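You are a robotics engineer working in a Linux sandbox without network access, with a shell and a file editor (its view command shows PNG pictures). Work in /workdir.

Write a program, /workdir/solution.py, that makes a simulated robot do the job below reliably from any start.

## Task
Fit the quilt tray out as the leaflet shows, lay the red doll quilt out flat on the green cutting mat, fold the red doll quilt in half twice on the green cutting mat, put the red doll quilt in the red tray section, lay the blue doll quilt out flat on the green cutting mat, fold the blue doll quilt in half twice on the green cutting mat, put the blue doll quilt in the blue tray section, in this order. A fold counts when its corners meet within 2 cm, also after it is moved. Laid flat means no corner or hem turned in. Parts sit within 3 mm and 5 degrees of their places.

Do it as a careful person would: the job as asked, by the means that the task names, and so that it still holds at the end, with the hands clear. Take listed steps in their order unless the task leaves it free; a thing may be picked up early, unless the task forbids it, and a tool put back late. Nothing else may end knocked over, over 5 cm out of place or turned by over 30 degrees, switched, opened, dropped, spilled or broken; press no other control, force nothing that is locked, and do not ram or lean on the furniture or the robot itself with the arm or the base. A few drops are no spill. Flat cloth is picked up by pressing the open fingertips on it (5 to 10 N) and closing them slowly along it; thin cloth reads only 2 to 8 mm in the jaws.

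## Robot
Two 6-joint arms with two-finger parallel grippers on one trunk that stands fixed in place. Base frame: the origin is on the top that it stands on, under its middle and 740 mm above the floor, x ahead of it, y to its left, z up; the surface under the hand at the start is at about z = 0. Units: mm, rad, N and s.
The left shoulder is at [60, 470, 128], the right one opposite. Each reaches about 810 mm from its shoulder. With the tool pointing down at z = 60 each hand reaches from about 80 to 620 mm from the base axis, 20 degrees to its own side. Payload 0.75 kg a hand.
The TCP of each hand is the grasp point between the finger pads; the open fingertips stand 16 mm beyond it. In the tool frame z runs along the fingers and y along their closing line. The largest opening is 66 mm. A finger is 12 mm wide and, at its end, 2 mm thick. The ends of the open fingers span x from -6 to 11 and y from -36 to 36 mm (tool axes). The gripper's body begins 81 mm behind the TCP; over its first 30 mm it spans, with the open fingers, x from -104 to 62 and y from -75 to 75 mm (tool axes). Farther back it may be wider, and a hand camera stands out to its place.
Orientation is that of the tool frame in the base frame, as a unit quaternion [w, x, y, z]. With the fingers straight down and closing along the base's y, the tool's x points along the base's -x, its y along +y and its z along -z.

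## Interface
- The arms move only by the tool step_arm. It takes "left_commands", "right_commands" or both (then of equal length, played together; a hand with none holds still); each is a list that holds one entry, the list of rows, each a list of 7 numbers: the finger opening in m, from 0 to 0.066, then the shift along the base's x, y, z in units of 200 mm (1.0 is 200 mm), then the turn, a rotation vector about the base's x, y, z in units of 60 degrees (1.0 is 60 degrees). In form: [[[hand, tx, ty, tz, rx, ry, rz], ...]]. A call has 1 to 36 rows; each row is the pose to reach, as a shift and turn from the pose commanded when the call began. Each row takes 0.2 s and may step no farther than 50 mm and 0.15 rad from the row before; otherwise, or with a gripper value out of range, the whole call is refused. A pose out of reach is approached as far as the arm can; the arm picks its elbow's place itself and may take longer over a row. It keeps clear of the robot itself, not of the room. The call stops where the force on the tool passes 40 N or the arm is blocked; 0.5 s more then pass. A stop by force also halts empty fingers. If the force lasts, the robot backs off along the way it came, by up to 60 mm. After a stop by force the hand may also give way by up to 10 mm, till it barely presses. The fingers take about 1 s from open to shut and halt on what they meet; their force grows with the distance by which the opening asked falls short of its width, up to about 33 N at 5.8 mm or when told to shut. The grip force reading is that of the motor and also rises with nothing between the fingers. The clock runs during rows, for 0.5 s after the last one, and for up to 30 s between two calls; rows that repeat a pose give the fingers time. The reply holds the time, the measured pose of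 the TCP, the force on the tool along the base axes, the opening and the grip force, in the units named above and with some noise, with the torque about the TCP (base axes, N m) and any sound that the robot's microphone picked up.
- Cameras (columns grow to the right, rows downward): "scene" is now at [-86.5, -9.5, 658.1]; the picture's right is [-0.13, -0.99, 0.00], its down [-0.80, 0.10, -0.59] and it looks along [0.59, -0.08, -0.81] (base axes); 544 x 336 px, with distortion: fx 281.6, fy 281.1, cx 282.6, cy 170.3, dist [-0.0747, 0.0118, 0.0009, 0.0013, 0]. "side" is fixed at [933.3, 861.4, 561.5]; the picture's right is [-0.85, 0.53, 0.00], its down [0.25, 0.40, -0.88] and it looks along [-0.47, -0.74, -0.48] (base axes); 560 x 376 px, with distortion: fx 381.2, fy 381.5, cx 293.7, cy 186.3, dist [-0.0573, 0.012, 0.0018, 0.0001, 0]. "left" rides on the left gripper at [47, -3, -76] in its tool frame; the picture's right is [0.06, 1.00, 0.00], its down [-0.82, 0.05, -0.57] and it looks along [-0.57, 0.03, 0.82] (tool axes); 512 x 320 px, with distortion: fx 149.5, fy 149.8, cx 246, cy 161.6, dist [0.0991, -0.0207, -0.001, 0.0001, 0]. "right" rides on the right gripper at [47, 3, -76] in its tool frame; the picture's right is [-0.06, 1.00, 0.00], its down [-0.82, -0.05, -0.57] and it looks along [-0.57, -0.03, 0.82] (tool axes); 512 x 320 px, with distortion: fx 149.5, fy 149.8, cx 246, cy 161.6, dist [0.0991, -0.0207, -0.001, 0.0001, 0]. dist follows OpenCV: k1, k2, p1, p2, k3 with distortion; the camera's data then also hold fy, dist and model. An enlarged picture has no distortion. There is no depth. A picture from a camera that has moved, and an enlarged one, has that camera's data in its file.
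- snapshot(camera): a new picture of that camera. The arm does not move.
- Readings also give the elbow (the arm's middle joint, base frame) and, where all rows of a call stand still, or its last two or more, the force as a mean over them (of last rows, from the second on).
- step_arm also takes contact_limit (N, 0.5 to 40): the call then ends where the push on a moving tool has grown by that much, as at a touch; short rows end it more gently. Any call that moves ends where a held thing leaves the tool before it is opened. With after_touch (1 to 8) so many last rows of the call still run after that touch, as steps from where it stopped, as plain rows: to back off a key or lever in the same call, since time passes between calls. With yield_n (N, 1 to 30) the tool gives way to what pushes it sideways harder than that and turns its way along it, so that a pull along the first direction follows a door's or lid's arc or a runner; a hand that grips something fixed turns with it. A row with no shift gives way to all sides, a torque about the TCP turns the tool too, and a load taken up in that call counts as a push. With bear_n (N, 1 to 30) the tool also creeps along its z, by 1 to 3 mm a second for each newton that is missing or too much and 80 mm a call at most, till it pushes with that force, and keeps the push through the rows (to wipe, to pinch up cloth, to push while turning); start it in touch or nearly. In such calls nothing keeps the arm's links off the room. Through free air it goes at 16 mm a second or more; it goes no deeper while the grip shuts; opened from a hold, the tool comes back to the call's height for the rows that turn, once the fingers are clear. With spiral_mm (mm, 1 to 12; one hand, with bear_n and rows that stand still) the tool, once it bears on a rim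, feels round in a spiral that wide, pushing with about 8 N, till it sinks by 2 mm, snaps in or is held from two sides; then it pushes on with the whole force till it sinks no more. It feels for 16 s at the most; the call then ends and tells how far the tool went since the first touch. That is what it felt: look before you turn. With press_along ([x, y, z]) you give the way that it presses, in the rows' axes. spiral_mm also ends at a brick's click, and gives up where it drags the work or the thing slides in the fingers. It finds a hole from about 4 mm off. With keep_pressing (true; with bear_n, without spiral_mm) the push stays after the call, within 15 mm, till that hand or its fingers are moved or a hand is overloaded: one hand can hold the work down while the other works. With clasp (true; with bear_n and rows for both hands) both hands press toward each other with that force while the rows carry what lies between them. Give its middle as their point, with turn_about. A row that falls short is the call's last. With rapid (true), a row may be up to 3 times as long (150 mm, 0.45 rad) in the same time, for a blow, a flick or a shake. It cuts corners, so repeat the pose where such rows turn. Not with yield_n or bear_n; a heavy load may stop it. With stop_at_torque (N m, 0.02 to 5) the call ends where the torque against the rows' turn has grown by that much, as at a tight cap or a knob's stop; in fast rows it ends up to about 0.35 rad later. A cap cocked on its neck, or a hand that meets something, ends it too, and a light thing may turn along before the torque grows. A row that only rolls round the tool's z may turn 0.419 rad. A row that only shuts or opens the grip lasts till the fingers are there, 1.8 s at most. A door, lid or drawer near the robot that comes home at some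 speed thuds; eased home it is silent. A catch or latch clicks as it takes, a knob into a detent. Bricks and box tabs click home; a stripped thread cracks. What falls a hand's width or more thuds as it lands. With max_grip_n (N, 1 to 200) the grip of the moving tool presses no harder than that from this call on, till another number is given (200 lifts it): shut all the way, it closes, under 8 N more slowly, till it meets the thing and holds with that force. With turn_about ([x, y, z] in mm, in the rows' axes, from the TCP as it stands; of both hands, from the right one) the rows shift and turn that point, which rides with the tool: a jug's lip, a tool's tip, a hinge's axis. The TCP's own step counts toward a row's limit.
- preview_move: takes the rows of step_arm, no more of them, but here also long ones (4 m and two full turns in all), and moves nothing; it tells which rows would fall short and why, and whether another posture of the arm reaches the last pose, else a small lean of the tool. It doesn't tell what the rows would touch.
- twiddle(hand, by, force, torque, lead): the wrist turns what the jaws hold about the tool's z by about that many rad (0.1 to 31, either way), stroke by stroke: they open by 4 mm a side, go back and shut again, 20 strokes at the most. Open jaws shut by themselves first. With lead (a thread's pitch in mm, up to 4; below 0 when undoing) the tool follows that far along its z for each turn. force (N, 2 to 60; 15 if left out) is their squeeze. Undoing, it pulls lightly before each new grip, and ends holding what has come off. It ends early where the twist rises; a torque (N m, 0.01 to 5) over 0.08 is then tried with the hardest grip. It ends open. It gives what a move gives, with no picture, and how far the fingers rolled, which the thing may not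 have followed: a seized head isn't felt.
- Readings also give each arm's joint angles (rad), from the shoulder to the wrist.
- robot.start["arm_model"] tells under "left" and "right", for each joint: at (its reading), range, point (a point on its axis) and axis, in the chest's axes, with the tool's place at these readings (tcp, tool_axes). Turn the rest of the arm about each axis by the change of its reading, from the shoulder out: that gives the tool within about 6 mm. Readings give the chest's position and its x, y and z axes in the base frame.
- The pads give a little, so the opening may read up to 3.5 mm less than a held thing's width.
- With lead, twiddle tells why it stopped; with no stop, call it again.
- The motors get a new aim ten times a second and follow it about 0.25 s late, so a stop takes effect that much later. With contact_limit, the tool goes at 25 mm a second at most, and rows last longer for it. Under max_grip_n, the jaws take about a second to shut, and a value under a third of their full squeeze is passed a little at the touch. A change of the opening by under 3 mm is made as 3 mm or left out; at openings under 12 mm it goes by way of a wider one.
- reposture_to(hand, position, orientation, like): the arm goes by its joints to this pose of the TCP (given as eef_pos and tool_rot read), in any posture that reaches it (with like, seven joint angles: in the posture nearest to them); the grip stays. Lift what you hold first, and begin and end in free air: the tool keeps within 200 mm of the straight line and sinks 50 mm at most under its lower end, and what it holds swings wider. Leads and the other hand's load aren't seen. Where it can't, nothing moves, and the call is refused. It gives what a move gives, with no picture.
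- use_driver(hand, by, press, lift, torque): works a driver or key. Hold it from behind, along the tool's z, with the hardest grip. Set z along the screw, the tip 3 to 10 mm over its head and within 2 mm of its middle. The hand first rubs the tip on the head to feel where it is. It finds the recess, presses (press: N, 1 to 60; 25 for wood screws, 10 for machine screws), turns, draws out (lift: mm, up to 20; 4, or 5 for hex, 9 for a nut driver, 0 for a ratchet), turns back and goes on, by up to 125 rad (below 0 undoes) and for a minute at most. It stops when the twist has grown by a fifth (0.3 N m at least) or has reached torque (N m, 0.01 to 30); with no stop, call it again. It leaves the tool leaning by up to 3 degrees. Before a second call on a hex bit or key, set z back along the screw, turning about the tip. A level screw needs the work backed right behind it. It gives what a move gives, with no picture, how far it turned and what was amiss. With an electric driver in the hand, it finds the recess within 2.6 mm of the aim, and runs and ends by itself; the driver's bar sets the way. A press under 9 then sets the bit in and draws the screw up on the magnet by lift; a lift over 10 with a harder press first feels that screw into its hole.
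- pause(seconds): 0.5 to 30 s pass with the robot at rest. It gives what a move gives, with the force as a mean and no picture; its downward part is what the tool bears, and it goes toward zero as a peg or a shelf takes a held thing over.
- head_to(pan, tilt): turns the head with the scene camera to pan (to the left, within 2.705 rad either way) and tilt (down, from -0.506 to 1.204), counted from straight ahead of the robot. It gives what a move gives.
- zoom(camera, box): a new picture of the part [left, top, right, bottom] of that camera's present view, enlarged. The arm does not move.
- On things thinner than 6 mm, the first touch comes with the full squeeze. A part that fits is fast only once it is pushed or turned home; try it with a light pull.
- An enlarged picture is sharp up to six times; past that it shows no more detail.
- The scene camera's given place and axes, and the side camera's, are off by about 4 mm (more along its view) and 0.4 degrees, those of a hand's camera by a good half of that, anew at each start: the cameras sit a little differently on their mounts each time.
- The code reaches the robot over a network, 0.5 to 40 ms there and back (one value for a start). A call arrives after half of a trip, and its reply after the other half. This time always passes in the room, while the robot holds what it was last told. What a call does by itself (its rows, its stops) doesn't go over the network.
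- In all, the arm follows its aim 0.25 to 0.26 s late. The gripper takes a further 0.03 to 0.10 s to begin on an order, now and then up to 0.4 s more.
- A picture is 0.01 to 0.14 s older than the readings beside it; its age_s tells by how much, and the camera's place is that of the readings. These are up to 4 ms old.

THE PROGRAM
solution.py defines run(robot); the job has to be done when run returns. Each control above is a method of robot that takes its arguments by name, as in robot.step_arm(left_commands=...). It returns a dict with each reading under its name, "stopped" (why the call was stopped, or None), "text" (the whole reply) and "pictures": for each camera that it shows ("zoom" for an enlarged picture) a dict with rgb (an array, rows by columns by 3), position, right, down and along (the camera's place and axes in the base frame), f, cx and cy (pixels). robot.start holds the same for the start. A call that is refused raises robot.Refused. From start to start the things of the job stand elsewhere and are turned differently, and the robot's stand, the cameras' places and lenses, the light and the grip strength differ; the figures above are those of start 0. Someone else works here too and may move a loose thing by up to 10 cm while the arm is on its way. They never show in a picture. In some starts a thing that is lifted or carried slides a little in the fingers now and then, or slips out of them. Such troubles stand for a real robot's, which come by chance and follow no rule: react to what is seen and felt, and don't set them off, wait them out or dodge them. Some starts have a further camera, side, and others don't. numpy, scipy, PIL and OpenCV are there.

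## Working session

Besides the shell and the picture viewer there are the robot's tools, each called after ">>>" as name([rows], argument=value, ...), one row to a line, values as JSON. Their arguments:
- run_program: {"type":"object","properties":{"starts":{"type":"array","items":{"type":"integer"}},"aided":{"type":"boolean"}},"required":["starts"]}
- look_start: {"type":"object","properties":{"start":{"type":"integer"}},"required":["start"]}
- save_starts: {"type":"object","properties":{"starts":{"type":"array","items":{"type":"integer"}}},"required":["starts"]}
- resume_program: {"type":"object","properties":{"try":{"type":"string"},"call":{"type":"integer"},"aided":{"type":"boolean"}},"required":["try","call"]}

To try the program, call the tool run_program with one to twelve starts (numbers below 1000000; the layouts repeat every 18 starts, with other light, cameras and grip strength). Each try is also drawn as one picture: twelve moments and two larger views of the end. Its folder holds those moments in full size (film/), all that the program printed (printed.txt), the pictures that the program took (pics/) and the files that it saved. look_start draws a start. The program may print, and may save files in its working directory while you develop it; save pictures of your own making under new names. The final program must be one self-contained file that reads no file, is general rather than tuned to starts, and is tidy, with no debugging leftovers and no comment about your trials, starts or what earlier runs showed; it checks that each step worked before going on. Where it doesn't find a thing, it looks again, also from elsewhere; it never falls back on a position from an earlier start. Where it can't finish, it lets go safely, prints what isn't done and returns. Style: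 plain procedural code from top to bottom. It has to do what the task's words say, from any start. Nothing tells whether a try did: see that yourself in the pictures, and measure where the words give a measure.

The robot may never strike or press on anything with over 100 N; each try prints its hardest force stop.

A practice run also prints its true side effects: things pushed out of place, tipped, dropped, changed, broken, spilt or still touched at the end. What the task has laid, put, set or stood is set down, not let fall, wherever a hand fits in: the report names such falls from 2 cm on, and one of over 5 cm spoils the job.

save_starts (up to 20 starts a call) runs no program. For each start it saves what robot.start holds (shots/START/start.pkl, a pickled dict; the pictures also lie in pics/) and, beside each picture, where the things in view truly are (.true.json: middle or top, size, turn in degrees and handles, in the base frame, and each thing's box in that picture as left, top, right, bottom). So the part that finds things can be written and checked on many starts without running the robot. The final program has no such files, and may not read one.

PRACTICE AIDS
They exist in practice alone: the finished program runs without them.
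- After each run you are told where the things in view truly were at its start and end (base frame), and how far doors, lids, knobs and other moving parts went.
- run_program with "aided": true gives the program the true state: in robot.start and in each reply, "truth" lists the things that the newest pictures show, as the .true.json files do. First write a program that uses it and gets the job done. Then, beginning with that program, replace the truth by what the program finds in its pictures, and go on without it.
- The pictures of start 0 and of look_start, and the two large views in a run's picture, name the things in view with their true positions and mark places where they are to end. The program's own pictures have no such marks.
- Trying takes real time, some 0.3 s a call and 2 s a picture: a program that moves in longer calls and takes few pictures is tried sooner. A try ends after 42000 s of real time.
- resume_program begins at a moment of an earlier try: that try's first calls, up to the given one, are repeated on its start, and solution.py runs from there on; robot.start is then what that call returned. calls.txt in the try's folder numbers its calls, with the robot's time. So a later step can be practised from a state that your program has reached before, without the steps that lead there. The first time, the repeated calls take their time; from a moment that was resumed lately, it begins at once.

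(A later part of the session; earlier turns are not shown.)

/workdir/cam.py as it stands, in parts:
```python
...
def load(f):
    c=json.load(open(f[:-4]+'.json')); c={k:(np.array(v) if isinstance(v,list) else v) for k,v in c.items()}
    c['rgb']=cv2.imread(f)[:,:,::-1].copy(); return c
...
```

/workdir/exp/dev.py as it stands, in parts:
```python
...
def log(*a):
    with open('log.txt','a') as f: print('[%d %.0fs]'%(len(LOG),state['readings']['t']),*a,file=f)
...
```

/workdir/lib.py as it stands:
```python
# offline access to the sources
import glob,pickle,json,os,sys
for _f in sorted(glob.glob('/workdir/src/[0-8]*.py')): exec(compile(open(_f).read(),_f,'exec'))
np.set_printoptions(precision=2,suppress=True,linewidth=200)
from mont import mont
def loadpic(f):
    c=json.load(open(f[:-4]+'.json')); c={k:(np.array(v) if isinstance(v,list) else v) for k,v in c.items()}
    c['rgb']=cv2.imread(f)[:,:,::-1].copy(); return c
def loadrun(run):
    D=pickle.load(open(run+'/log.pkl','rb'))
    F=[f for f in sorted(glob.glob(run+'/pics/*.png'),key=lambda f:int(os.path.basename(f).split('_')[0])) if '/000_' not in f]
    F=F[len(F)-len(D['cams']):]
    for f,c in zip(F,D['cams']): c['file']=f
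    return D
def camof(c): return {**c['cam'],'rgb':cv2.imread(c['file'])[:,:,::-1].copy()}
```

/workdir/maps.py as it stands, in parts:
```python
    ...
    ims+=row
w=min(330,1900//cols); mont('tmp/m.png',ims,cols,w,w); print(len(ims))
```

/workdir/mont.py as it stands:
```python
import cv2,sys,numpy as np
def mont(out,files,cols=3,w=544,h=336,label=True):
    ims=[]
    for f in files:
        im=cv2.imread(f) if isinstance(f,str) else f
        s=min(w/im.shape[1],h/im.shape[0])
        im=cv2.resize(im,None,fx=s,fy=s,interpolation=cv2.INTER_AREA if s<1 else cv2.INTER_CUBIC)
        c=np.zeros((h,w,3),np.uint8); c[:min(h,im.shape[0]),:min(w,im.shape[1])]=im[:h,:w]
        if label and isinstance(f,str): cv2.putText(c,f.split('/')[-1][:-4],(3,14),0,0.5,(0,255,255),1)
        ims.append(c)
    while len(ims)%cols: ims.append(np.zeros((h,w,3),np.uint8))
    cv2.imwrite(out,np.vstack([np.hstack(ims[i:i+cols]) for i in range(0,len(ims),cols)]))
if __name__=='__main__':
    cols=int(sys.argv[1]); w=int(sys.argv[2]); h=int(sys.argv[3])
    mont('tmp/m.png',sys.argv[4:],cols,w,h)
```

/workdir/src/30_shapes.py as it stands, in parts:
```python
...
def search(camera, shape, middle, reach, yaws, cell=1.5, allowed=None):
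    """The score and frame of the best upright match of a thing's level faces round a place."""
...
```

>>> run_program(starts=[0,1,3,4,5,6,7,8], aided=true)

```text
start 0: the program ran to its end; ended at 452 s after 298 calls; force stops 21, the hardest at 61 N; side effects: none; picture: runs/038_start0/film.png
truly, at the start (base frame, mm): oak quilt tray middle [379.0, -368.0, 25.0], turned -87.0 degrees; tray divider middle [290.0, -195.0, 36.0], turned 0.0 degrees; cedar block middle [420.0, -195.0, 24.0], turned 0.0 degrees; lavender block middle [480.0, -195.0, 24.0], turned 0.0 degrees; cedar block middle [540.0, -195.0, 24.0], turned 0.0 degrees; red doll quilt middle [298.0, 268.0, 20.0], its own corners [[296.0, 264.0, 3.0], [377.0, 326.0, 10.0], [418.0, 199.0, 22.0], [221.0, 178.0, 3.0]], 35% lying open; green cutting mat top [380.0, 0.0, 0.0], turned -90.0 degrees; red tray section top [275.0, -373.0, 6.0], turned -87.0 degrees; blue doll quilt middle [548.0, 261.0, 22.0], its own corners [[460.0, 265.0, 3.0], [576.0, 327.0, 3.0], [668.0, 245.0, 9.0], [546.0, 264.0, 74.0]], 28% lying open; blue tray section top [483.0, -362.0, 6.0], turned -87.0 degrees; fittings holder middle [375.0, -195.0, 10.0], turned -90.0 degrees
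truly, at the end (base frame, mm): oak quilt tray middle [388.0, -361.0, 25.0], turned -88.0 degrees; tray divider middle [389.0, -360.0, 34.0], turned 92.0 degrees; cedar block middle [351.0, -318.0, 22.0], turned 136.0 degrees; lavender block middle [480.0, -195.0, 24.0], turned 0.0 degrees; cedar block middle [386.0, -300.0, 54.0], turned 2.0 degrees; red doll quilt middle [298.0, 268.0, 20.0], its own corners [[296.0, 264.0, 3.0], [377.0, 326.0, 10.0], [418.0, 199.0, 22.0], [221.0, 178.0, 3.0]], 35% lying open; green cutting mat top [380.0, 0.0, 0.0], turned -90.0 degrees; red tray section top [284.0, -366.0, 6.0], turned -88.0 degrees; blue doll quilt middle [548.0, 261.0, 22.0], its own corners [[460.0, 265.0, 3.0], [576.0, 327.0, 3.0], [668.0, 245.0, 9.0], [546.0, 264.0, 74.0]], 28% lying open; blue tray section top [492.0, -357.0, 6.0], turned -88.0 degrees; fittings holder middle [375.0, -196.0, 10.0], turned -90.0 degrees
e 1028, in fit_out_tray
    fit_part(part, notch)
    ~~~~~~~~^^^^^^^^^^^^^
  File "solution.py", line 1594, in g
    r=fn(*a,**kw)
  File "solution.py", line 1021, in fit_part
    raise Unfinished(f"the {part['name']} could not be fitted")
<run_path>.Unfinished: the cedar block could not be fitted

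wall 1653 sim 452

start 1: the program ran to its end; ended at 550 s after 337 calls; force stops 0; side effects: none; picture: runs/038_start1/film.png
truly, at the start (base frame, mm): oak quilt tray middle [375.0, -366.0, 25.0], turned -91.0 degrees; tray divider middle [290.0, -195.0, 36.0], turned 0.0 degrees; cedar block middle [420.0, -195.0, 24.0], turned 0.0 degrees; lavender block middle [480.0, -195.0, 24.0], turned 0.0 degrees; cedar block middle [540.0, -195.0, 24.0], turned 0.0 degrees; red doll quilt middle [298.0, 268.0, 20.0], its own corners [[296.0, 264.0, 3.0], [377.0, 326.0, 10.0], [418.0, 199.0, 22.0], [221.0, 178.0, 3.0]], 35% lying open; green cutting mat top [380.0, 0.0, 0.0], turned -90.0 degrees; red tray section top [271.0, -365.0, 6.0], turned -91.0 degrees; blue doll quilt middle [548.0, 261.0, 22.0], its own corners [[460.0, 265.0, 3.0], [576.0, 327.0, 3.0], [668.0, 245.0, 9.0], [546.0, 264.0, 74.0]], 28% lying open; blue tray section top [479.0, -368.0, 6.0], turned -91.0 degrees; fittings holder middle [375.0, -195.0, 10.0], turned -90.0 degrees
truly, at the end (base frame, mm): oak quilt tray middle [374.0, -368.0, 25.0], turned -90.0 degrees; tray divider middle [375.0, -368.0, 34.0], turned 90.0 degrees; cedar block middle [376.0, -308.0, 54.0], turned 0.0 degrees; lavender block middle [375.0, -368.0, 54.0], turned 0.0 degrees; cedar block middle [375.0, -428.0, 54.0], turned 0.0 degrees; red doll quilt middle [279.0, -316.0, 32.0], its own corners [[344.0, -228.0, 20.0], [189.0, -293.0, 14.0], [183.0, -310.0, 15.0], [299.0, -211.0, 23.0]], 30% lying open; green cutting mat top [380.0, 0.0, 0.0], turned -90.0 degrees; red tray section top [270.0, -367.0, 6.0], turned -90.0 degrees; blue doll quilt middle [469.0, -358.0, 18.0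], its own corners [[396.0, -304.0, 15.0], [408.0, -281.0, 9.0], [415.0, -279.0, 24.0], [398.0, -291.0, 15.0]], 28% lying open; blue tray section top [478.0, -369.0, 6.0], turned -90.0 degrees; fittings holder middle [375.0, -200.0, 10.0], turned -89.0 degrees
wall 3250 sim 550

start 3: the program ran to its end; ended at 755 s after 415 calls; force stops 0; side effects: none; picture: runs/038_start3/film.png
truly, at the start (base frame, mm): oak quilt tray middle [373.0, -419.0, 25.0], turned -90.0 degrees; tray divider middle [298.0, -246.0, 36.0], turned 3.0 degrees; cedar block middle [428.0, -239.0, 24.0], turned 3.0 degrees; lavender block middle [487.0, -235.0, 24.0], turned 3.0 degrees; cedar block middle [547.0, -232.0, 24.0], turned 3.0 degrees; red doll quilt middle [298.0, 218.0, 20.0], its own corners [[296.0, 214.0, 3.0], [377.0, 276.0, 10.0], [418.0, 149.0, 22.0], [221.0, 128.0, 3.0]], 35% lying open; green cutting mat top [380.0, -50.0, 0.0], turned -90.0 degrees; red tray section top [269.0, -418.0, 6.0], turned -90.0 degrees; blue doll quilt middle [548.0, 211.0, 22.0], its own corners [[460.0, 215.0, 3.0], [576.0, 277.0, 3.0], [668.0, 195.0, 9.0], [546.0, 214.0, 74.0]], 28% lying open; blue tray section top [477.0, -419.0, 6.0], turned -90.0 degrees; fittings holder middle [383.0, -241.0, 10.0], turned -87.0 degrees
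truly, at the end (base frame, mm): oak quilt tray middle [373.0, -420.0, 25.0], turned -90.0 degrees; tray divider middle [374.0, -421.0, 34.0], turned 90.0 degrees; cedar block middle [374.0, -362.0, 54.0], turned 0.0 degrees; lavender block middle [374.0, -422.0, 54.0], turned 0.0 degrees; cedar block middle [373.0, -482.0, 54.0], turned 0.0 degrees; red doll quilt middle [273.0, -370.0, 34.0], its own corners [[345.0, -296.0, 44.0], [332.0, -292.0, 38.0], [182.0, -333.0, 17.0], [192.0, -336.0, 10.0]], 30% lying open; green cutting mat top [380.0, -50.0, 0.0], turned -90.0 degrees; red tray section top [269.0, -420.0, 6.0], turned -90.0 degrees; blue doll quilt middle [467.0, -404.0, 18.0], its own corners [[398.0, -342.0, 24.0], [411.0, -325.0, 14.0], [386.0, -358.0, 16.0], [392.0, -339.0, 13.0]], 28% lying open; blue tray section top [477.0, -420.0, 6.0], turned -90.0 degrees; fittings holder middle [383.0, -242.0, 10.0], turned -87.0 degrees
wall 4214 sim 755

start 4: the program ran to its end; ended at 809 s after 458 calls; force stops 0; side effects: none; picture: runs/038_start4/film.png
truly, at the start (base frame, mm): oak quilt tray middle [379.0, -410.0, 25.0], turned -90.0 degrees; tray divider middle [305.0, -236.0, 36.0], turned 0.0 degrees; cedar block middle [435.0, -236.0, 24.0], turned 0.0 degrees; lavender block middle [495.0, -236.0, 24.0], turned 0.0 degrees; cedar block middle [555.0, -236.0, 24.0], turned 0.0 degrees; red doll quilt middle [298.0, 218.0, 20.0], its own corners [[296.0, 214.0, 3.0], [377.0, 276.0, 10.0], [418.0, 149.0, 22.0], [221.0, 128.0, 3.0]], 35% lying open; green cutting mat top [380.0, -50.0, 0.0], turned -90.0 degrees; red tray section top [275.0, -409.0, 6.0], turned -90.0 degrees; blue doll quilt middle [548.0,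 211.0, 22.0], its own corners [[460.0, 215.0, 3.0], [576.0, 277.0, 3.0], [668.0, 195.0, 9.0], [546.0, 214.0, 74.0]], 28% lying open; blue tray section top [483.0, -410.0, 6.0], turned -90.0 degrees; fittings holder middle [390.0, -236.0, 10.0], turned -90.0 degrees
truly, at the end (base frame, mm): oak quilt tray middle [378.0, -410.0, 25.0], turned -90.0 degrees; tray divider middle [379.0, -410.0, 34.0], turned 90.0 degrees; cedar block middle [379.0, -350.0, 54.0], turned 0.0 degrees; lavender block middle [379.0, -410.0, 54.0], turned 0.0 degrees; cedar block middle [379.0, -470.0, 54.0], turned 0.0 degrees; red doll quilt middle [278.0, -368.0, 29.0], its own corners [[207.0, -373.0, 30.0], [220.0, -324.0, 54.0], [306.0, -264.0, 30.0], [286.0, -260.0, 45.0]], 31% lying open; green cutting mat top [380.0, -50.0, 0.0], turned -90.0 degrees; red tray section top [274.0, -409.0, 6.0], turned -90.0 degrees; blue doll quilt middle [471.0, -406.0, 18.0], its own corners [[394.0, -343.0, 13.0], [395.0, -337.0, 25.0], [409.0, -336.0, 31.0], [407.0, -348.0, 9.0]], 27% lying open; blue tray section top [482.0, -410.0, 6.0], turned -90.0 degrees; fittings holder middle [378.0, -228.0, 10.0], turned -91.0 degrees
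wall 4436 sim 809

start 5: the program ran to its end; ended at 848 s after 479 calls; force stops 0; side effects: none; picture: runs/038_start5/film.png
truly, at the start (base frame, mm): oak quilt tray middle [375.0, -349.0, 25.0], turned -91.0 degrees; tray divider middle [290.0, -195.0, 36.0], turned 0.0 degrees; cedar block middle [420.0, -195.0, 24.0], turned 0.0 degrees; lavender block middle [480.0, -195.0, 24.0], turned 0.0 degrees; cedar block middle [540.0, -195.0, 24.0], turned 0.0 degrees; red doll quilt middle [298.0, 268.0, 20.0], its own corners [[296.0, 264.0, 3.0], [377.0, 326.0, 10.0], [418.0, 199.0, 22.0], [221.0, 178.0, 3.0]], 35% lying open; green cutting mat top [380.0, 0.0, 0.0], turned -90.0 degrees; red tray section top [271.0, -347.0, 6.0], turned -91.0 degrees; blue doll quilt middle [548.0, 261.0, 22.0], its own corners [[460.0, 265.0, 3.0], [576.0, 327.0, 3.0], [668.0, 245.0, 9.0], [546.0, 264.0, 74.0]], 28% lying open; blue tray section top [479.0, -351.0, 6.0], turned -91.0 degrees; fittings holder middle [375.0, -195.0, 10.0], turned -90.0 degrees
truly, at the end (base frame, mm): oak quilt tray middle [375.0, -349.0, 25.0], turned -91.0 degrees; tray divider middle [375.0, -349.0, 34.0], turned 89.0 degrees; cedar block middle [376.0, -289.0, 54.0], turned -1.0 degrees; lavender block middle [375.0, -349.0, 54.0], turned -2.0 degrees; cedar block middle [374.0, -410.0, 54.0], turned -2.0 degrees; red doll quilt middle [267.0, -329.0, 23.0], its own corners [[190.0, -282.0, 15.0], [211.0, -259.0, 16.0], [242.0, -260.0, 9.0], [184.0, -284.0, 9.0]], 26% lying open; green cutting mat top [380.0, 0.0, 0.0], turned -90.0 degrees; red tray section top [271.0, -347.0, 6.0], turned -91.0 degrees; blue doll quilt middle [469.0, -338.0, 18.0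], its own corners [[411.0, -265.0, 25.0], [412.0, -279.0, 26.0], [404.0, -275.0, 9.0], [385.0, -276.0, 22.0]], 28% lying open; blue tray section top [479.0, -351.0, 6.0], turned -91.0 degrees; fittings holder middle [375.0, -196.0, 10.0], turned -90.0 degrees
wall 4476 sim 848

start 6: the program ran to its end; ended at 801 s after 459 calls; force stops 0; side effects: none; picture: runs/038_start6/film.png
truly, at the start (base frame, mm): oak quilt tray middle [380.0, -412.0, 25.0], turned -90.0 degrees; tray divider middle [291.0, -224.0, 36.0], turned -1.0 degrees; cedar block middle [421.0, -225.0, 24.0], turned -1.0 degrees; lavender block middle [481.0, -226.0, 24.0], turned -1.0 degrees; cedar block middle [541.0, -227.0, 24.0], turned -1.0 degrees; red doll quilt middle [298.0, 218.0, 20.0], its own corners [[296.0, 214.0, 3.0], [377.0, 276.0, 10.0], [418.0, 149.0, 22.0], [221.0, 128.0, 3.0]], 35% lying open; green cutting mat top [380.0, -50.0, 0.0], turned -90.0 degrees; red tray section top [276.0, -412.0, 6.0], turned -90.0 degrees; blue doll quilt middle [548.0, 211.0, 22.0], its own corners [[460.0, 215.0, 3.0], [576.0, 277.0, 3.0], [668.0, 195.0, 9.0], [546.0, 214.0, 74.0]], 28% lying open; blue tray section top [484.0, -412.0, 6.0], turned -90.0 degrees; fittings holder middle [376.0, -225.0, 10.0], turned -91.0 degrees
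truly, at the end (base frame, mm): oak quilt tray middle [379.0, -410.0, 25.0], turned -90.0 degrees; tray divider middle [379.0, -411.0, 34.0], turned 90.0 degrees; cedar block middle [380.0, -352.0, 54.0], turned 0.0 degrees; lavender block middle [379.0, -412.0, 54.0], turned 0.0 degrees; cedar block middle [380.0, -471.0, 54.0], turned 0.0 degrees; red doll quilt middle [283.0, -360.0, 30.0], its own corners [[212.0, -334.0, 34.0], [322.0, -263.0, 3.0], [291.0, -258.0, 4.0], [207.0, -339.0, 14.0]], 32% lying open; green cutting mat top [380.0, -50.0, 0.0], turned -90.0 degrees; red tray section top [275.0, -410.0, 6.0], turned -90.0 degrees; blue doll quilt middle [473.0, -397.0, 18.0], its own corners [[419.0, -330.0, 31.0], [410.0, -319.0, 13.0], [406.0, -331.0, 12.0], [423.0, -315.0, 12.0]], 27% lying open; blue tray section top [483.0, -410.0, 6.0], turned -90.0 degrees; fittings holder middle [376.0, -226.0, 10.0], turned -90.0 degrees
wall 4121 sim 801

start 7: the program ran to its end; ended at 638 s after 386 calls; force stops 0; side effects: none; picture: runs/038_start7/film.png
truly, at the start (base frame, mm): oak quilt tray middle [385.0, -360.0, 25.0], turned -90.0 degrees; tray divider middle [295.0, -192.0, 36.0], turned -1.0 degrees; cedar block middle [425.0, -194.0, 24.0], turned -1.0 degrees; lavender block middle [485.0, -195.0, 24.0], turned -1.0 degrees; cedar block middle [545.0, -196.0, 24.0], turned -1.0 degrees; red doll quilt middle [298.0, 268.0, 20.0], its own corners [[296.0, 264.0, 3.0], [377.0, 326.0, 10.0], [418.0, 199.0, 22.0], [221.0, 178.0, 3.0]], 35% lying open; green cutting mat top [380.0, 0.0, 0.0], turned -90.0 degrees; red tray section top [281.0, -360.0, 6.0], turned -90.0 degrees; blue doll quilt middle [548.0,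 261.0, 22.0], its own corners [[460.0, 265.0, 3.0], [576.0, 327.0, 3.0], [668.0, 245.0, 9.0], [546.0, 264.0, 74.0]], 28% lying open; blue tray section top [489.0, -360.0, 6.0], turned -90.0 degrees; fittings holder middle [380.0, -194.0, 10.0], turned -91.0 degrees; quilt tray leaflet middle [690.0, -50.0, 133.0], turned -90.0 degrees
truly, at the end (base frame, mm): oak quilt tray middle [385.0, -360.0, 25.0], turned -90.0 degrees; tray divider middle [385.0, -361.0, 34.0], turned 90.0 degrees; cedar block middle [385.0, -301.0, 54.0], turned 0.0 degrees; lavender block middle [385.0, -361.0, 54.0], turned 0.0 degrees; cedar block middle [385.0, -421.0, 54.0], turned -1.0 degrees; red doll quilt middle [278.0, -305.0, 27.0], its own corners [[296.0, -186.0, 30.0], [237.0, -272.0, 13.0], [219.0, -282.0, 11.0], [277.0, -207.0, 25.0]], 33% lying open; green cutting mat top [380.0, 0.0, 0.0], turned -90.0 degrees; red tray section top [281.0, -360.0, 6.0], turned -90.0 degrees; blue doll quilt middle [478.0, -350.0, 19.0], its own corners [[396.0, -299.0, 9.0], [404.0, -274.0, 9.0], [418.0, -272.0, 18.0], [427.0, -314.0, 9.0]], 28% lying open; blue tray section top [489.0, -360.0, 6.0], turned -90.0 degrees; fittings holder middle [380.0, -195.0, 10.0], turned -91.0 degrees
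wall 3483 sim 638

start 8: the program ran to its end; ended at 394 s after 234 calls; force stops 6, the hardest at 59 N; side effects: none; picture: runs/038_start8/film.png
truly, at the start (base frame, mm): oak quilt tray middle [379.0, -353.0, 25.0], turned -92.0 degrees; tray divider middle [302.0, -194.0, 36.0], turned 0.0 degrees; cedar block middle [432.0, -195.0, 24.0], turned 0.0 degrees; lavender block middle [492.0, -195.0, 24.0], turned 0.0 degrees; cedar block middle [552.0, -195.0, 24.0], turned 0.0 degrees; red doll quilt middle [298.0, 268.0, 20.0], its own corners [[296.0, 264.0, 3.0], [377.0, 326.0, 10.0], [418.0, 199.0, 22.0], [221.0, 178.0, 3.0]], 35% lying open; green cutting mat top [380.0, 0.0, 0.0], turned -90.0 degrees; red tray section top [275.0, -350.0, 6.0], turned -92.0 degrees; blue doll quilt middle [548.0, 261.0, 22.0], its own corners [[460.0, 265.0, 3.0], [576.0, 327.0, 3.0], [668.0, 245.0, 9.0], [546.0, 264.0, 74.0]], 28% lying open; blue tray section top [483.0, -356.0, 6.0], turned -92.0 degrees; fittings holder middle [387.0, -195.0, 10.0], turned -90.0 degrees
truly, at the end (base frame, mm): oak quilt tray middle [379.0, -353.0, 25.0], turned -92.0 degrees; tray divider middle [379.0, -353.0, 34.0], turned 88.0 degrees; cedar block middle [381.0, -293.0, 54.0], turned -2.0 degrees; lavender block middle [379.0, -353.0, 60.0], turned -2.0 degrees; cedar block middle [377.0, -413.0, 54.0], turned -2.0 degrees; red doll quilt middle [298.0, 268.0, 20.0], its own corners [[296.0, 264.0, 3.0], [377.0, 326.0, 10.0], [418.0, 199.0, 22.0], [221.0, 178.0, 3.0]], 35% lying open; green cutting mat top [380.0, 0.0, 0.0], turned -90.0 degrees; red tray section top [275.0, -350.0, 6.0], turned -92.0 degrees; blue doll quilt middle [548.0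, 261.0, 22.0], its own corners [[460.0, 265.0, 3.0], [576.0, 327.0, 3.0], [668.0, 245.0, 9.0], [546.0, 264.0, 74.0]], 28% lying open; blue tray section top [483.0, -356.0, 6.0], turned -92.0 degrees; fittings holder middle [387.0, -197.0, 10.0], turned -89.0 degrees
028, in fit_out_tray
    fit_part(part, notch)
    ~~~~~~~~^^^^^^^^^^^^^
  File "solution.py", line 1594, in g
    r=fn(*a,**kw)
  File "solution.py", line 1021, in fit_part
    raise Unfinished(f"the {part['name']} could not be fitted")
<run_path>.Unfinished: the lavender block could not be fitted

wall 1516 sim 394
```

```bash
cd /workdir; python3 summ.py runs/038*
```

```text
038_start0 takes10
  EXC <run_path>.Unfinished: the cedar block could not be fitted t=452Traceback (most recent call last):
  File "/workdir/summ.py", line 35, in <module>
    print(line,'t=%d'%D['log'][-1]['r']['t'])
                      ~~~~~~~~~~~~~~~~~^^^^^
KeyError: 't'
```

```bash
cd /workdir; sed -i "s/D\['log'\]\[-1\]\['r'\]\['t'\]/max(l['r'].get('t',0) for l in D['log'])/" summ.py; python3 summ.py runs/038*
```

```text
038_start0 takes10
  EXC <run_path>.Unfinished: the cedar block could not be fitted t=452
038_start1 takes4
  r:.CHH[1.00 top12] | F1 w305 R(15,8) L(-11,-11) | F2 al[-8,1,-11] ac[14,3,18] z10-21 top46 S21 | IN al[-6,-115,-160] ac[17,101,84] z14-23 top75 S181 @9,51
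  b:.CHH[1.00 top7] | F1 w276 R(-24,-4) L(1,-10) | F2 al[0,6,-7] ac[-4,-23,-8] z3-21 top61 S24 | IN al[10,12,-7] ac[-10,-23,2] z9-24 top54 S31 @-9,11 t=549
038_start3 takes4
  r:.CCHHH[1.00 top9] | F1 w276 R(0,-10) L(24,-13) | F2 al[9,15,-1] ac[3,-2,-21] z3-25 top47 S26 | IN al[10,-139,-152] ac[3,46,41] z10-44 top81 S166 @4,51
  b:.CCCCCHH[1.00 top10] | F1 w298 R(-13,-5) L(7,-15) | F2 al[6,4,-4] ac[-12,2,-6] z3-21 top37 S14 | IN al[25,19,13] ac[-33,-14,-17] z13-24 top41 S41 @-10,16 t=754
038_start4 takes4
  r:.CCHCHH[0.99 top9] | F1 w277 R(-10,-7) L(1,-11) | F2 al[8,7,-7] ac[-11,-8,-4] z3-21 top45 S17 | IN al[20,99,86] ac[4,-109,-60] z30-54 top69 S147 @4,41
  b:.CCHHHHH[1.00 top12] | F1 w299 R(8,-6) L(9,-10) | F2 al[6,11,-3] ac[9,10,3] z3-24 top30 S16 | IN al[13,12,-2] ac[5,11,12] z9-31 top34 S17 @-11,4 t=809
038_start5 takes4
  r:.CHHHH[1.00 top10] | F1 w275 R(-25,-6) L(-26,-7) | F2 al[7,-18,-6] ac[-25,0,-21] z3-16 top40 S35 | IN al[58,31,52] ac[-25,1,-23] z9-16 top52 S63 @-4,18
  b:.CCCHHHHH[1.00 top13] | F1 w274 R(-1,-13) L(3,-14) | F2 al[14,-9,-7] ac[1,4,-10] z3-21 top36 S24 | IN al[19,-7,-8] ac[-1,10,-4] z9-26 top45 S28 @-10,13 t=847
038_start6 takes4
  r:.CHH[1.00 top9] | F1 w296 R(2,-8) L(-5,-14) | F2 al[8,11,-2] ac[4,-12,-12] z3-24 top31 S19 | IN al[31,115,110] ac[5,-76,-71] z3-34 top70 S138 @8,50
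  b:.CCCCHH[1.00 top7] | F1 w274 R(-9,-3) L(14,-11) | F2 al[-1,3,-9] ac[3,-8,-10] z3-24 top45 S15 | IN al[13,17,4] ac[-4,-16,-15] z12-31 top51 S23 @-10,13 t=800
038_start7 takes4
  r:.CHH[1.00 top10] | F1 w306 R(11,8) L(-11,-10) | F2 al[7,5,-8] ac[-10,-9,-2] z7-22 top44 S17 | IN al[18,-41,-60] ac[-10,64,85] z11-30 top62 S123 @-3,55
  b:.CCHH[1.00 top9] | F1 w299 R(-8,-8) L(4,-14) | F2 al[8,8,-4] ac[-9,6,3] z4-25 top30 S17 | IN al[31,22,8] ac[15,40,42] z9-18 top38 S46 @-11,10 t=637
038_start8 takes10
  EXC <run_path>.Unfinished: the lavender block could not be fitted t=393
```

```bash
cd /workdir; awk '/>> put_away/{p=1} p{print} /TRUE red section/{if(p&&n++>=0&&seen)exit; } />> put_away/{seen=1}' runs/038_start1/log.txt | cut -c1-230 | head -30; python3 - <<'E'
import pickle
D=pickle.load(open('/workdir/runs/038_start1/log.pkl','rb'))
import re
for i,l in enumerate(D['log']):
    t=l['r'].get('text','')
    if l['name']=='step_arm' and re.search('reach|clear|short|itself',t): print(i,l['r'].get('stopped'),t[:300].replace('\n',' '))
E
```

```text
[231 347s] >> put_away
[232 352s]   move right (350.2 -44.9 49.0 | 88.0 -35.7 1.2) err (-3.1 -1.4 -7.4 | -0.3 1.3 2.9) F [-11.0, -9.8, -0.5] gap 48.4 
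[233 352s]   pic 100 scene
[234 354s]   move right (350.2 -44.9 23.0 | 88.0 -35.7 1.2) err (0.6 -0.5 0.2 | -0.1 1.1 1.9) F [-11.6, -11.2, 0.2] gap 48.4 
[235 355s]   hold right {'bear_n': 5.0, 'press_along': [0, 0, -1]} (352.1 -44.3 16.6 | 87.9 -34.5 3.7) F [4.9, 2.7, 10.3] gap 47.3 0.0 
[236 358s] PINCH {'right': ('(330.7 -44.2 0.0 | 88.0 0.0 0.0)', 8.1)}
[237 361s]   move right (290.7 -42.8 240.0 | 88.0 -25.8 0.9) err (-11.2 8.7 -13.6 | 0.7 3.5 5.8) F [1.2, 2.1, -3.7] gap 3.9 
[238 361s]   pic 101 scene
[238 361s]     fit r229 1 q 0.75 [372.6 -368.8 -0.2 | yaw -0.8 tilt 0.1 -0.0] moved (1.4 1.1 -0.3 | -0.0 -0.0 -0.0)
[239 366s]   move right (271.8 -242.3 239.5 | -0.8 0.4 28.6) err (-2.5 -2.8 7.7 | 0.7 0.7 -1.4) F [5.9, 3.5, 2.7] gap 3.6 
[240 366s]   pic 102 scene
[240 366s]     fit r229 1 q 0.65 [372.7 -369.0 -0.4 | yaw -0.8 tilt 0.1 -0.1] moved (0.1 -0.2 -0.2 | -0.0 -0.0 -0.0)
[241 366s]   pic 103 scene
[242 366s]   pic 104 scene
[242 366s]     fit r229 1 q 0.65 [372.5 -368.7 -0.1 | yaw -0.8 tilt 0.1 -0.0] moved (-0.1 -0.9 0.1 | -0.0 -0.1 -0.0)
[243 372s]   move right (269.8 -417.3 21.8 | -0.8 0.3 22.9) err (-5.4 1.7 1.4 | -0.3 -0.3 0.6) F [-1.6, 1.2, 1.5] gap 3.6 
[244 373s]   hold right {} (263.7 -412.2 24.7 | -0.7 -0.2 24.1) F [-2.9, 5.1, 8.7] gap 28.3 0.0 
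[245 374s]   move right (264.0 -436.7 79.4 | -0.7 -0.2 24.1) err (4.1 -5.0 1.2 | -0.2 0.8 -0.8) F [0.4, 1.2, -4.5] gap 29.7 
[246 377s]   move right (250.0 -490.0 200.0 | 0.0 0.0 0.0) err (1.6 1.5 -2.3 | 0.5 -0.1 0.3) F [-2.3, 0.6, -3.6] gap 29.7 
[247 377s]   pic 105 scene
[247 377s] TRUE red section [[341, -231, 20], [186, -296, 14], [180, -313, 15], [296, -214, 23]] open 0.3 top 75.0
278 None t: 436.2 left_eef_pos: [234.2, 156.1, 35.0] left_tool_rot: [0.171, 0.671, 0.712, 0.114] left_wrist_force: [0.1, -1.4, 2.7] left_mean force: [0.24, -2.29, 2.47] left_torque: [-0.24, 0.1, -0.09] left_finger_gap: 24.4 left_gripper_force: 0.1 left_joint angles: [1.265, 0.113, 0.0, 2.196, -0.574, 0.721, 
```

```bash
cd /workdir; for r in runs/038_start[134567]; do echo $r; grep -A8 ">> put_away" $r/log.txt | grep -E "hold|PINCH|240.0" | sed -E 's/.*press_along.: \[0, 0, -1\]\}/ bear/' | cut -c1-150; done; python3 - <<'E'
import sys; sys.argv=['x']
from lib import *
ims=[]
for n in (1,3,4,5,6,7):
    D=loadrun('runs/038_start%d'%n)
    for k,c in enumerate(D['cams']):
        if c.get('tag') and c['tag'].endswith('section put_away') and 'tray' in c or ('outline' in c and c['tag'].endswith('right')):
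            im=cv2.imread(c['file']); cv2.putText(im,'%d #%d %s'%(n,c['n'],c['tag'][:4]),(4,26),0,1,(0,255,255),2); ims.append(im)
mont('tmp/m.png',ims,6,320,240); print(len(ims))
E
```

```text
runs/038_start1
 bear (352.1 -44.3 16.6 | 87.9 -34.5 3.7) F [4.9, 2.7, 10.3] gap 47.3 0.0 
[236 358s] PINCH {'right': ('(330.7 -44.2 0.0 | 88.0 0.0 0.0)', 8.1)}
[237 361s]   move right (290.7 -42.8 240.0 | 88.0 -25.8 0.9) err (-11.2 8.7 -13.6 | 0.7 3.5 5.8) F [1.2, 2.1, -3.7] gap 3.9 
 bear (346.1 -46.7 16.9 | 87.0 -35.6 2.3) F [5.8, 5.0, 9.3] gap 46.8 0.0 
[326 531s] PINCH {'right': ('(327.7 -46.2 0.0 | 87.6 0.0 0.0)', 8.4)}
[327 534s]   move right (287.7 -44.6 240.0 | 87.6 -25.8 1.1) err (-3.7 4.8 -15.9 | -0.4 3.0 5.1) F [0.2, 1.3, -3.8] gap 7.3 
runs/038_start3
 bear (352.2 -92.5 18.9 | 89.8 -36.0 0.2) F [0.0, -1.4, 9.8] gap 46.9 0.1 
[275 459s] PINCH {'right': ('(332.1 -90.9 0.0 | 89.8 0.0 0.0)', 6.4)}
[276 462s]   move right (292.1 -90.7 240.0 | 89.8 -25.8 0.1) err (-1.6 5.5 -2.4 | 0.8 0.3 -0.9) F [-8.0, -10.8, -6.0] gap 4.0 
 bear (333.3 -106.8 19.2 | 85.2 -35.5 3.0) F [-0.5, -1.6, 8.3] gap 47.4 0.1 
[404 735s] PINCH {'right': ('(312.8 -104.0 0.0 | 85.3 0.0 0.0)', 8.6)}
[405 738s]   move right (273.0 -100.7 240.0 | 85.3 -25.7 2.1) err (-2.1 4.2 -8.6 | 0.6 -0.0 -1.5) F [-6.6, -9.3, -5.5] gap 8.0 
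runs/038_start4
 bear (356.4 -94.2 12.7 | 92.3 -35.8 -1.4) F [-1.4, -2.0, 10.5] gap 47.1 0.1 
[303 502s] PINCH {'right': ('(336.1 -95.1 0.0 | 92.3 0.0 0.0)', 8.3)}
[304 505s]   move right (296.1 -96.7 240.0 | 92.3 -25.8 -1.0) err (-3.3 3.9 -8.5 | 0.3 -0.2 -1.0) F [-9.3, -10.1, -6.4] gap 6.2 
 bear (332.1 -108.4 12.4 | 90.7 -35.5 -0.4) F [1.4, -0.9, 11.8] gap 46.7 0.0 
[447 789s] PINCH {'right': ('(312.4 -108.2 0.0 | 90.7 0.0 0.0)', 9.2)}
[448 792s]   move right (272.4 -108.7 240.0 | 90.7 -25.8 -0.3) err (-4.6 3.4 -11.7 | 0.9 -0.6 -2.1) F [-7.2, -8.6, -5.7] gap 7.8 
runs/038_start5
 bear (352.3 -40.5 15.2 | 87.2 -34.0 4.4) F [-3.4, -4.8, 9.8] gap 47.5 0.1 
[312 495s] PINCH {'right': ('(332.2 -39.6 0.0 | 87.4 0.0 0.0)', 8.4)}
[313 498s]   move right (292.2 -37.8 240.0 | 87.4 -25.8 1.2) err (-9.0 6.1 -17.7 | 1.1 3.8 6.4) F [2.1, 3.5, -3.5] gap 6.7 
 bear (334.9 -43.3 15.8 | 83.1 -36.4 3.6) F [0.9, 0.3, 9.5] gap 46.8 0.1 
[470 829s] PINCH {'right': ('(317.3 -38.9 0.0 | 83.7 0.0 0.0)', 8.6)}
[471 832s]   move right (277.5 -34.5 240.0 | 83.7 -25.6 2.8) err (-6.1 5.8 -9.3 | 0.8 2.7 4.1) F [-3.2, -5.2, -4.2] gap 7.4 
runs/038_start6
 bear (348.2 -108.8 11.6 | 87.3 -35.8 1.9) F [5.4, 2.8, 11.7] gap 46.5 0.1 
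[330 535s] PINCH {'right': ('(328.2 -107.2 0.0 | 87.6 0.0 0.0)', 8.1)}
[331 538s]   move right (288.3 -105.5 240.0 | 87.6 -25.8 1.1) err (-4.9 4.2 -9.9 | 0.7 0.1 -1.7) F [-7.1, -9.2, -5.5] gap 4.8 
 bear (354.7 -95.6 11.8 | 85.3 -35.8 3.2) F [7.7, 5.1, 12.8] gap 46.8 0.1 
[448 780s] PINCH {'right': ('(334.1 -94.3 0.0 | 85.3 0.0 0.0)', 9.0)}
[449 784s]   move right (294.2 -91.0 240.0 | 85.3 -25.7 2.1) err (-3.5 3.9 -10.8 | 0.6 -0.4 -1.8) F [-7.9, -10.0, -6.9] gap 7.8 
runs/038_start7
 bear (345.0 -39.9 12.0 | 87.4 -34.6 3.2) F [5.6, 4.3, 11.9] gap 47.4 0.1 
[276 423s] PINCH {'right': ('(324.1 -41.0 0.0 | 87.2 0.0 0.0)', 6.2)}
[277 426s]   move right (284.1 -39.0 240.0 | 87.2 -25.8 1.3) err (-5.8 5.6 -16.2 | 0.8 3.1 5.5) F [0.6, 0.6, -5.1] gap 3.7 
 bear (340.3 -46.8 12.3 | 89.6 -35.5 0.7) F [1.1, 0.7, 10.2] gap 47.4 0.0 
[373 618s] PINCH {'right': ('(321.0 -47.6 0.0 | 89.2 0.0 0.0)', 9.0)}
[374 621s]   move right (281.0 -47.0 240.0 | 89.2 -25.8 0.4) err (-7.3 7.9 -17.1 | 0.6 2.2 3.4) F [-1.7, -1.7, -3.7] gap 7.8 
24
```

View /workdir/tmp/m.png

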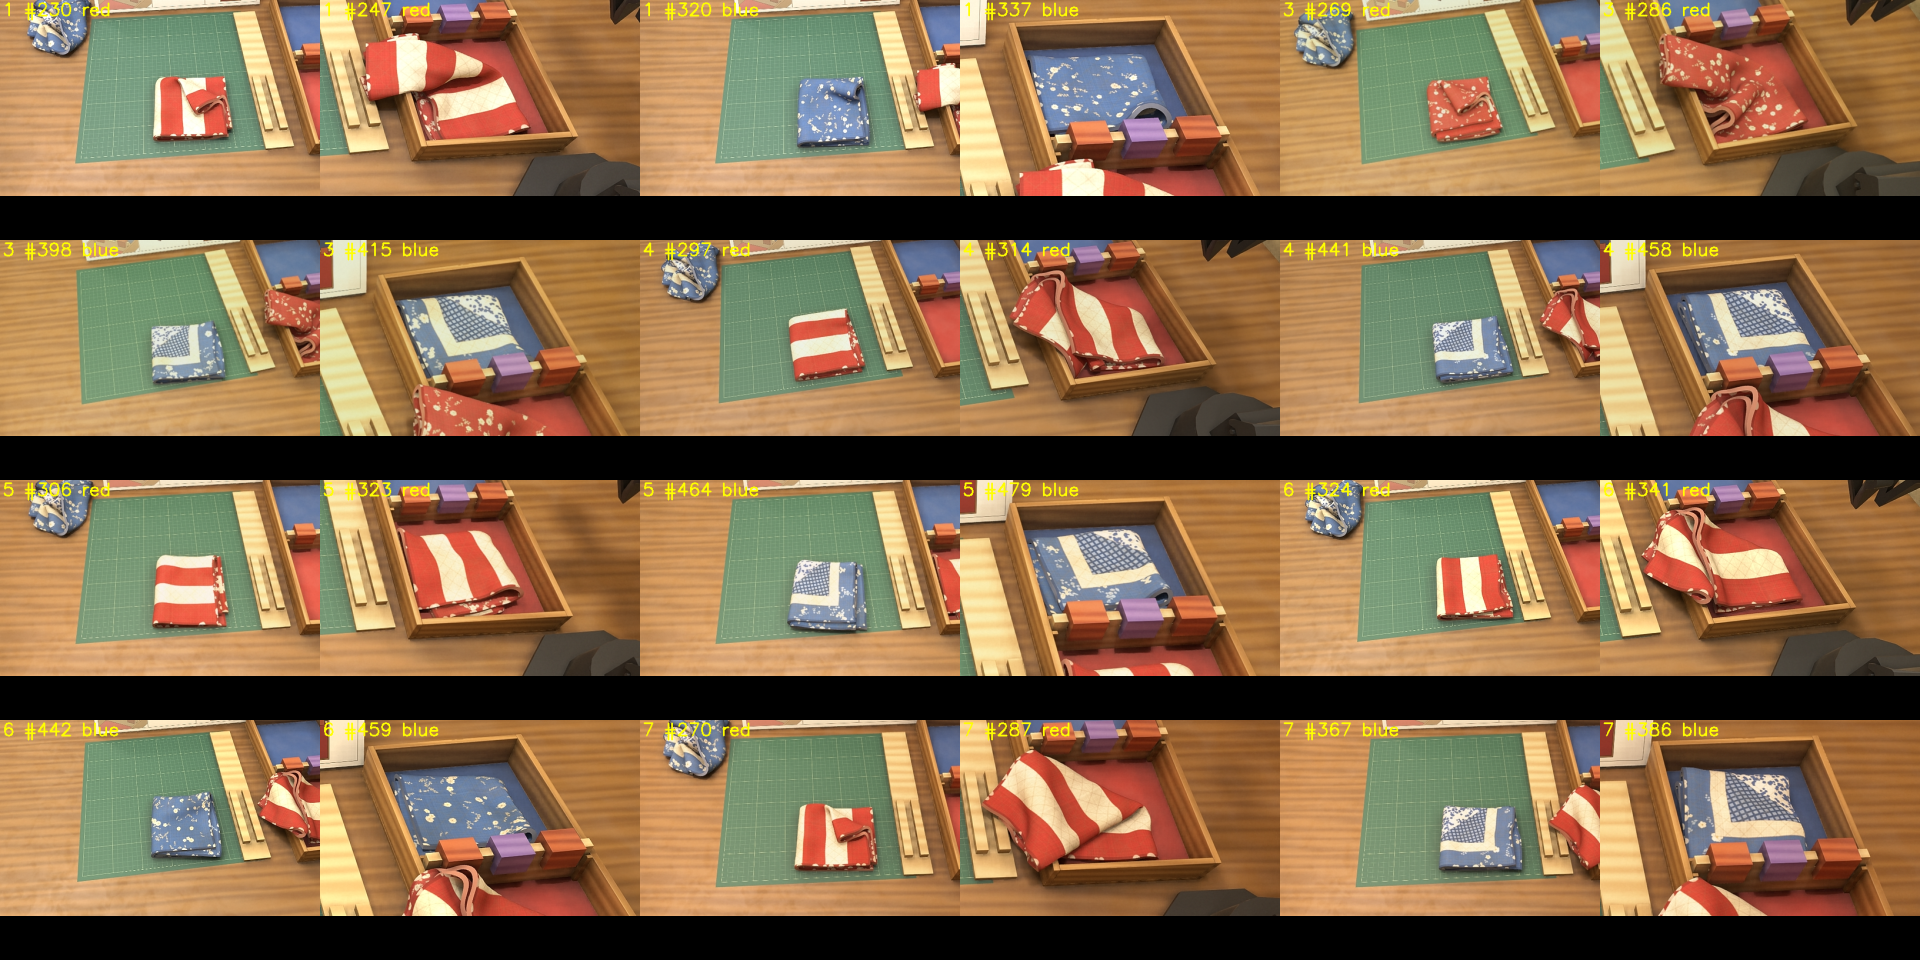

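```bash
cd /workdir
cat lib.py; cat > an1.py <<'E'
import sys,re
from lib import *
for run in sys.argv[1:]:
    L=open(run+'/log.txt').read().splitlines()
    for i,l in enumerate(L):
        if '>> fold_toward_robot' not in l: continue
        t0=[x for x in L[:i] if 'TRUE' in x][-1]; s0=[x for x in L[:i] if 'SEEN' in x][-1]
        j=next(k for k in range(i,len(L)) if 'TRUE' in L[k])
        C0=np.array(eval(re.search(r'\[\[.*\]\]',t0).group()),float); C1=np.array(eval(re.search(r'\[\[.*\]\]',L[j]).group()),float); S=np.array(eval(re.search(r'\[\[.*\]\]',s0).group()),float)
        o=[np.argmin(np.linalg.norm(C0[:,:2]-s,axis=1)) for s in S]; C0=C0[o]; C1=C1[o]
        num=lambda x:[float(v) for v in re.findall(r'-?\d+\.\d+',x)]
        print(run[-6:],t0.split()[3][0],'seen-true',(S-C0[:,:2]).astype(int).tolist(),'near moved',(C1-C0)[[0,3],:2].astype(int).tolist())
        for h,f,n in (('right',1,0),('left',2,3)):
            b=num([x for x in L[i:j] if 'hold '+h in x and 'bear' in x][0].split('}')[1])
            e=num([x for x in L[i:j] if 'move '+h in x][-2]); p=np.array(e[:3])+e[6:9]
            g=re.search(h+r"': \('.*?', ([\d.]+)\)",[x for x in L[i:j] if 'PINCH' in x][0]).group(1)
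            print('    %5s mid-to-hem %4.0f z %4.1f lean %3.0f %3.0f gap %s->%s | end tip-to-near %3.0f z %.0f err %s | top-tip %3.0f  top-bottom %s'%(h,C0[f,0]-b[0],b[2],b[4],b[5],g,e[-1],p[0]-C1[n,0],p[2],np.round(e[6:9]),p[0]-C1[f,0],(C1[n]-C1[f]).astype(int)))
E
python3 an1.py runs/038_start[134567]
```

```text
# offline access to the sources
import glob,pickle,json,os,sys
for _f in sorted(glob.glob('/workdir/src/[0-8]*.py')): exec(compile(open(_f).read(),_f,'exec'))
np.set_printoptions(precision=2,suppress=True,linewidth=200)
from mont import mont
def loadpic(f):
    c=json.load(open(f[:-4]+'.json')); c={k:(np.array(v) if isinstance(v,list) else v) for k,v in c.items()}
    c['rgb']=cv2.imread(f)[:,:,::-1].copy(); return c
def loadrun(run):
    D=pickle.load(open(run+'/log.pkl','rb'))
    F=[f for f in sorted(glob.glob(run+'/pics/*.png'),key=lambda f:int(os.path.basename(f).split('_')[0])) if '/000_' not in f]
    F=F[len(F)-len(D['cams']):]
    for f,c in zip(F,D['cams']): c['file']=f
    return D
def camof(c): return {**c['cam'],'rgb':cv2.imread(c['file'])[:,:,::-1].copy()}
start1 r seen-true [[2, -5], [6, 1], [5, 0], [2, 1]] near moved [[7, -3], [7, 2]]
    right mid-to-hem    1 z  2.8 lean   0  -0 gap 6.2->24.4 | end tip-to-near  -2 z 75 err [2. 2. 1.] | top-tip -17  top-bottom [-15   7   2]
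     left mid-to-hem    1 z  2.3 lean   0   0 gap 6.4->24.4 | end tip-to-near  -4 z 73 err [ 0. -2.  1.] | top-tip -16  top-bottom [-12  10  -8]
start1 b seen-true [[5, -3], [5, 0], [1, 2], [-2, 4]] near moved [[5, -2], [2, 0]]
    right mid-to-hem    0 z  3.0 lean   0   0 gap 2.0->23.8 | end tip-to-near   2 z 73 err [1. 2. 0.] | top-tip -22  top-bottom [-24   5 -11]
     left mid-to-hem    6 z  2.3 lean   0   0 gap 5.6->23.8 | end tip-to-near  -3 z 74 err [ 0. -1. -1.] | top-tip  -2  top-bottom [  1  10 -12]
start3 r seen-true [[3, -3], [3, 0], [5, -1], [1, 4]] near moved [[7, 2], [14, 3]]
    right mid-to-hem    0 z  8.5 lean   0   0 gap 5.6->24.0 | end tip-to-near   0 z 74 err [4. 4. 1.] | top-tip   1  top-bottom [  1  10 -10]
     left mid-to-hem    4 z  4.9 lean  -1 -10 gap 3.5->24.3 | end tip-to-near -11 z 73 err [ 3. -3.  0.] | top-tip  14  top-bottom [25 11 -3]
start3 b seen-true [[3, -4], [4, 0], [6, 0], [2, 0]] near moved [[3, 4], [11, 6]]
    right mid-to-hem    2 z  8.4 lean  -0  -0 gap 3.8->24.3 | end tip-to-near   4 z 75 err [2. 1. 0.] | top-tip  -8  top-bottom [-12   6  -7]
     left mid-to-hem   -1 z  4.6 lean   1  -0 gap 2.6->23.7 | end tip-to-near  -7 z 62 err [ 1. -0. -3.] | top-tip   1  top-bottom [ 8 14 -9]
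start4 r seen-true [[3, 0], [2, 3], [3, 2], [0, 9]] near moved [[6, -2], [6, 5]]
    right mid-to-hem    4 z  0.7 lean   1   0 gap 2.5->24.6 | end tip-to-near  -2 z 75 err [1. 4. 1.] | top-tip -12  top-bottom [-10   7  -6]
     left mid-to-hem    3 z  2.0 lean   0  -0 gap 2.3->24.4 | end tip-to-near  -3 z 74 err [ 1. -4.  2.] | top-tip  -2  top-bottom [ 1 11 -5]
start4 b seen-true [[0, -3], [2, -1], [1, -2], [0, 0]] near moved [[3, -2], [5, -1]]
    right mid-to-hem    4 z  0.9 lean   0   0 gap 5.8->23.7 | end tip-to-near  -1 z 75 err [2. 1. 2.] | top-tip   7  top-bottom [ 8  6 -8]
     left mid-to-hem    5 z  2.4 lean   0  -0 gap 6.4->24.4 | end tip-to-near  -5 z 71 err [ 1. -3.  0.] | top-tip   4  top-bottom [  9  10 -10]
start5 r seen-true [[0, 0], [7, 1], [3, 1], [-1, 7]] near moved [[0, -1], [3, 5]]
    right mid-to-hem    4 z  2.1 lean  -0  -0 gap 6.7->24.5 | end tip-to-near   5 z 77 err [1. 4. 1.] | top-tip -20  top-bottom [-25   5  -6]
     left mid-to-hem    4 z  9.0 lean   0   0 gap 3.8->24.5 | end tip-to-near   0 z 78 err [1. 1. 6.] | top-tip -26  top-bottom [-26   6  -6]
start5 b seen-true [[1, 2], [1, 1], [5, 2], [-2, 6]] near moved [[5, 6], [18, 9]]
    right mid-to-hem    6 z  2.2 lean   0  -0 gap 5.3->24.0 | end tip-to-near  -2 z 76 err [1. 4. 0.] | top-tip  -1  top-bottom [  1  13 -13]
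     left mid-to-hem   -2 z  9.2 lean   1  -1 gap 7.9->24.2 | end tip-to-near -22 z 68 err [-3.  1. -1.] | top-tip -18  top-bottom [ 5 14 -2]
start6 r seen-true [[3, -4], [3, 0], [6, 1], [0, 2]] near moved [[-1, -2], [13, 1]]
    right mid-to-hem   -1 z -0.8 lean   1   0 gap 2.7->23.7 | end tip-to-near   6 z 70 err [ 3.  0. -0.] | top-tip   9  top-bottom [ 3  8 -5]
     left mid-to-hem    1 z  6.0 lean  -0   0 gap 6.9->24.3 | end tip-to-near -11 z 72 err [ 5. -0.  0.] | top-tip -15  top-bottom [-4 14 -7]
start6 b seen-true [[1, -1], [4, 0], [3, 0], [1, 5]] near moved [[4, 2], [3, 3]]
    right mid-to-hem    1 z -0.7 lean  -0   0 gap 3.0->23.7 | end tip-to-near   0 z 72 err [ 3. -2.  0.] | top-tip  -9  top-bottom [-9  4 -5]
     left mid-to-hem    4 z  8.4 lean  -1 -16 gap 4.5->24.0 | end tip-to-near  -4 z 66 err [ 1.  0. -5.] | top-tip  12  top-bottom [ 15  10 -14]
start7 r seen-true [[2, -3], [5, -2], [7, -2], [1, 6]] near moved [[4, 1], [3, 2]]
    right mid-to-hem    0 z -0.1 lean  -0   0 gap 4.2->24.3 | end tip-to-near   2 z 71 err [ 3.  2. -0.] | top-tip  -9  top-bottom [-11   8   0]
     left mid-to-hem   -6 z  8.9 lean   1  -1 gap 2.9->23.7 | end tip-to-near  -2 z 70 err [ 3. -0. -0.] | top-tip -13  top-bottom [-11  10  -7]
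start7 b seen-true [[1, 0], [4, 1], [3, -1], [0, 0]] near moved [[2, 1], [7, 1]]
    right mid-to-hem    2 z  0.3 lean   0   0 gap 2.6->24.3 | end tip-to-near  -0 z 71 err [ 1.  1. -1.] | top-tip -10  top-bottom [-9  8 -3]
     left mid-to-hem    3 z  8.9 lean   0   0 gap 5.0->24.3 | end tip-to-near  -5 z 75 err [ 1. -3.  0.] | top-tip  -1  top-bottom [  4  14 -13]
```

```bash
cd /workdir; python3 - <<'E'
from lib import *
ims=[]
for n in (1,3,4,5,6,7):
    D=loadrun('runs/038_start%d'%n)
    for k,c in enumerate(D['cams']):
        if 'outline' in c and c['tag'].endswith('robot'):
            im=cv2.imread(c['file']); h,w=im.shape[:2]; im=im[int(h*.35):,int(w*.2):int(w*.85)].copy(); cv2.putText(im,'%d #%d %s'%(n,c['n'],c['tag'][:4]),(4,26),0,1,(0,255,255),2); ims.append(im)
mont('tmp/m.png',ims,4,470,300); print(len(ims))
E
```

```text
12
```

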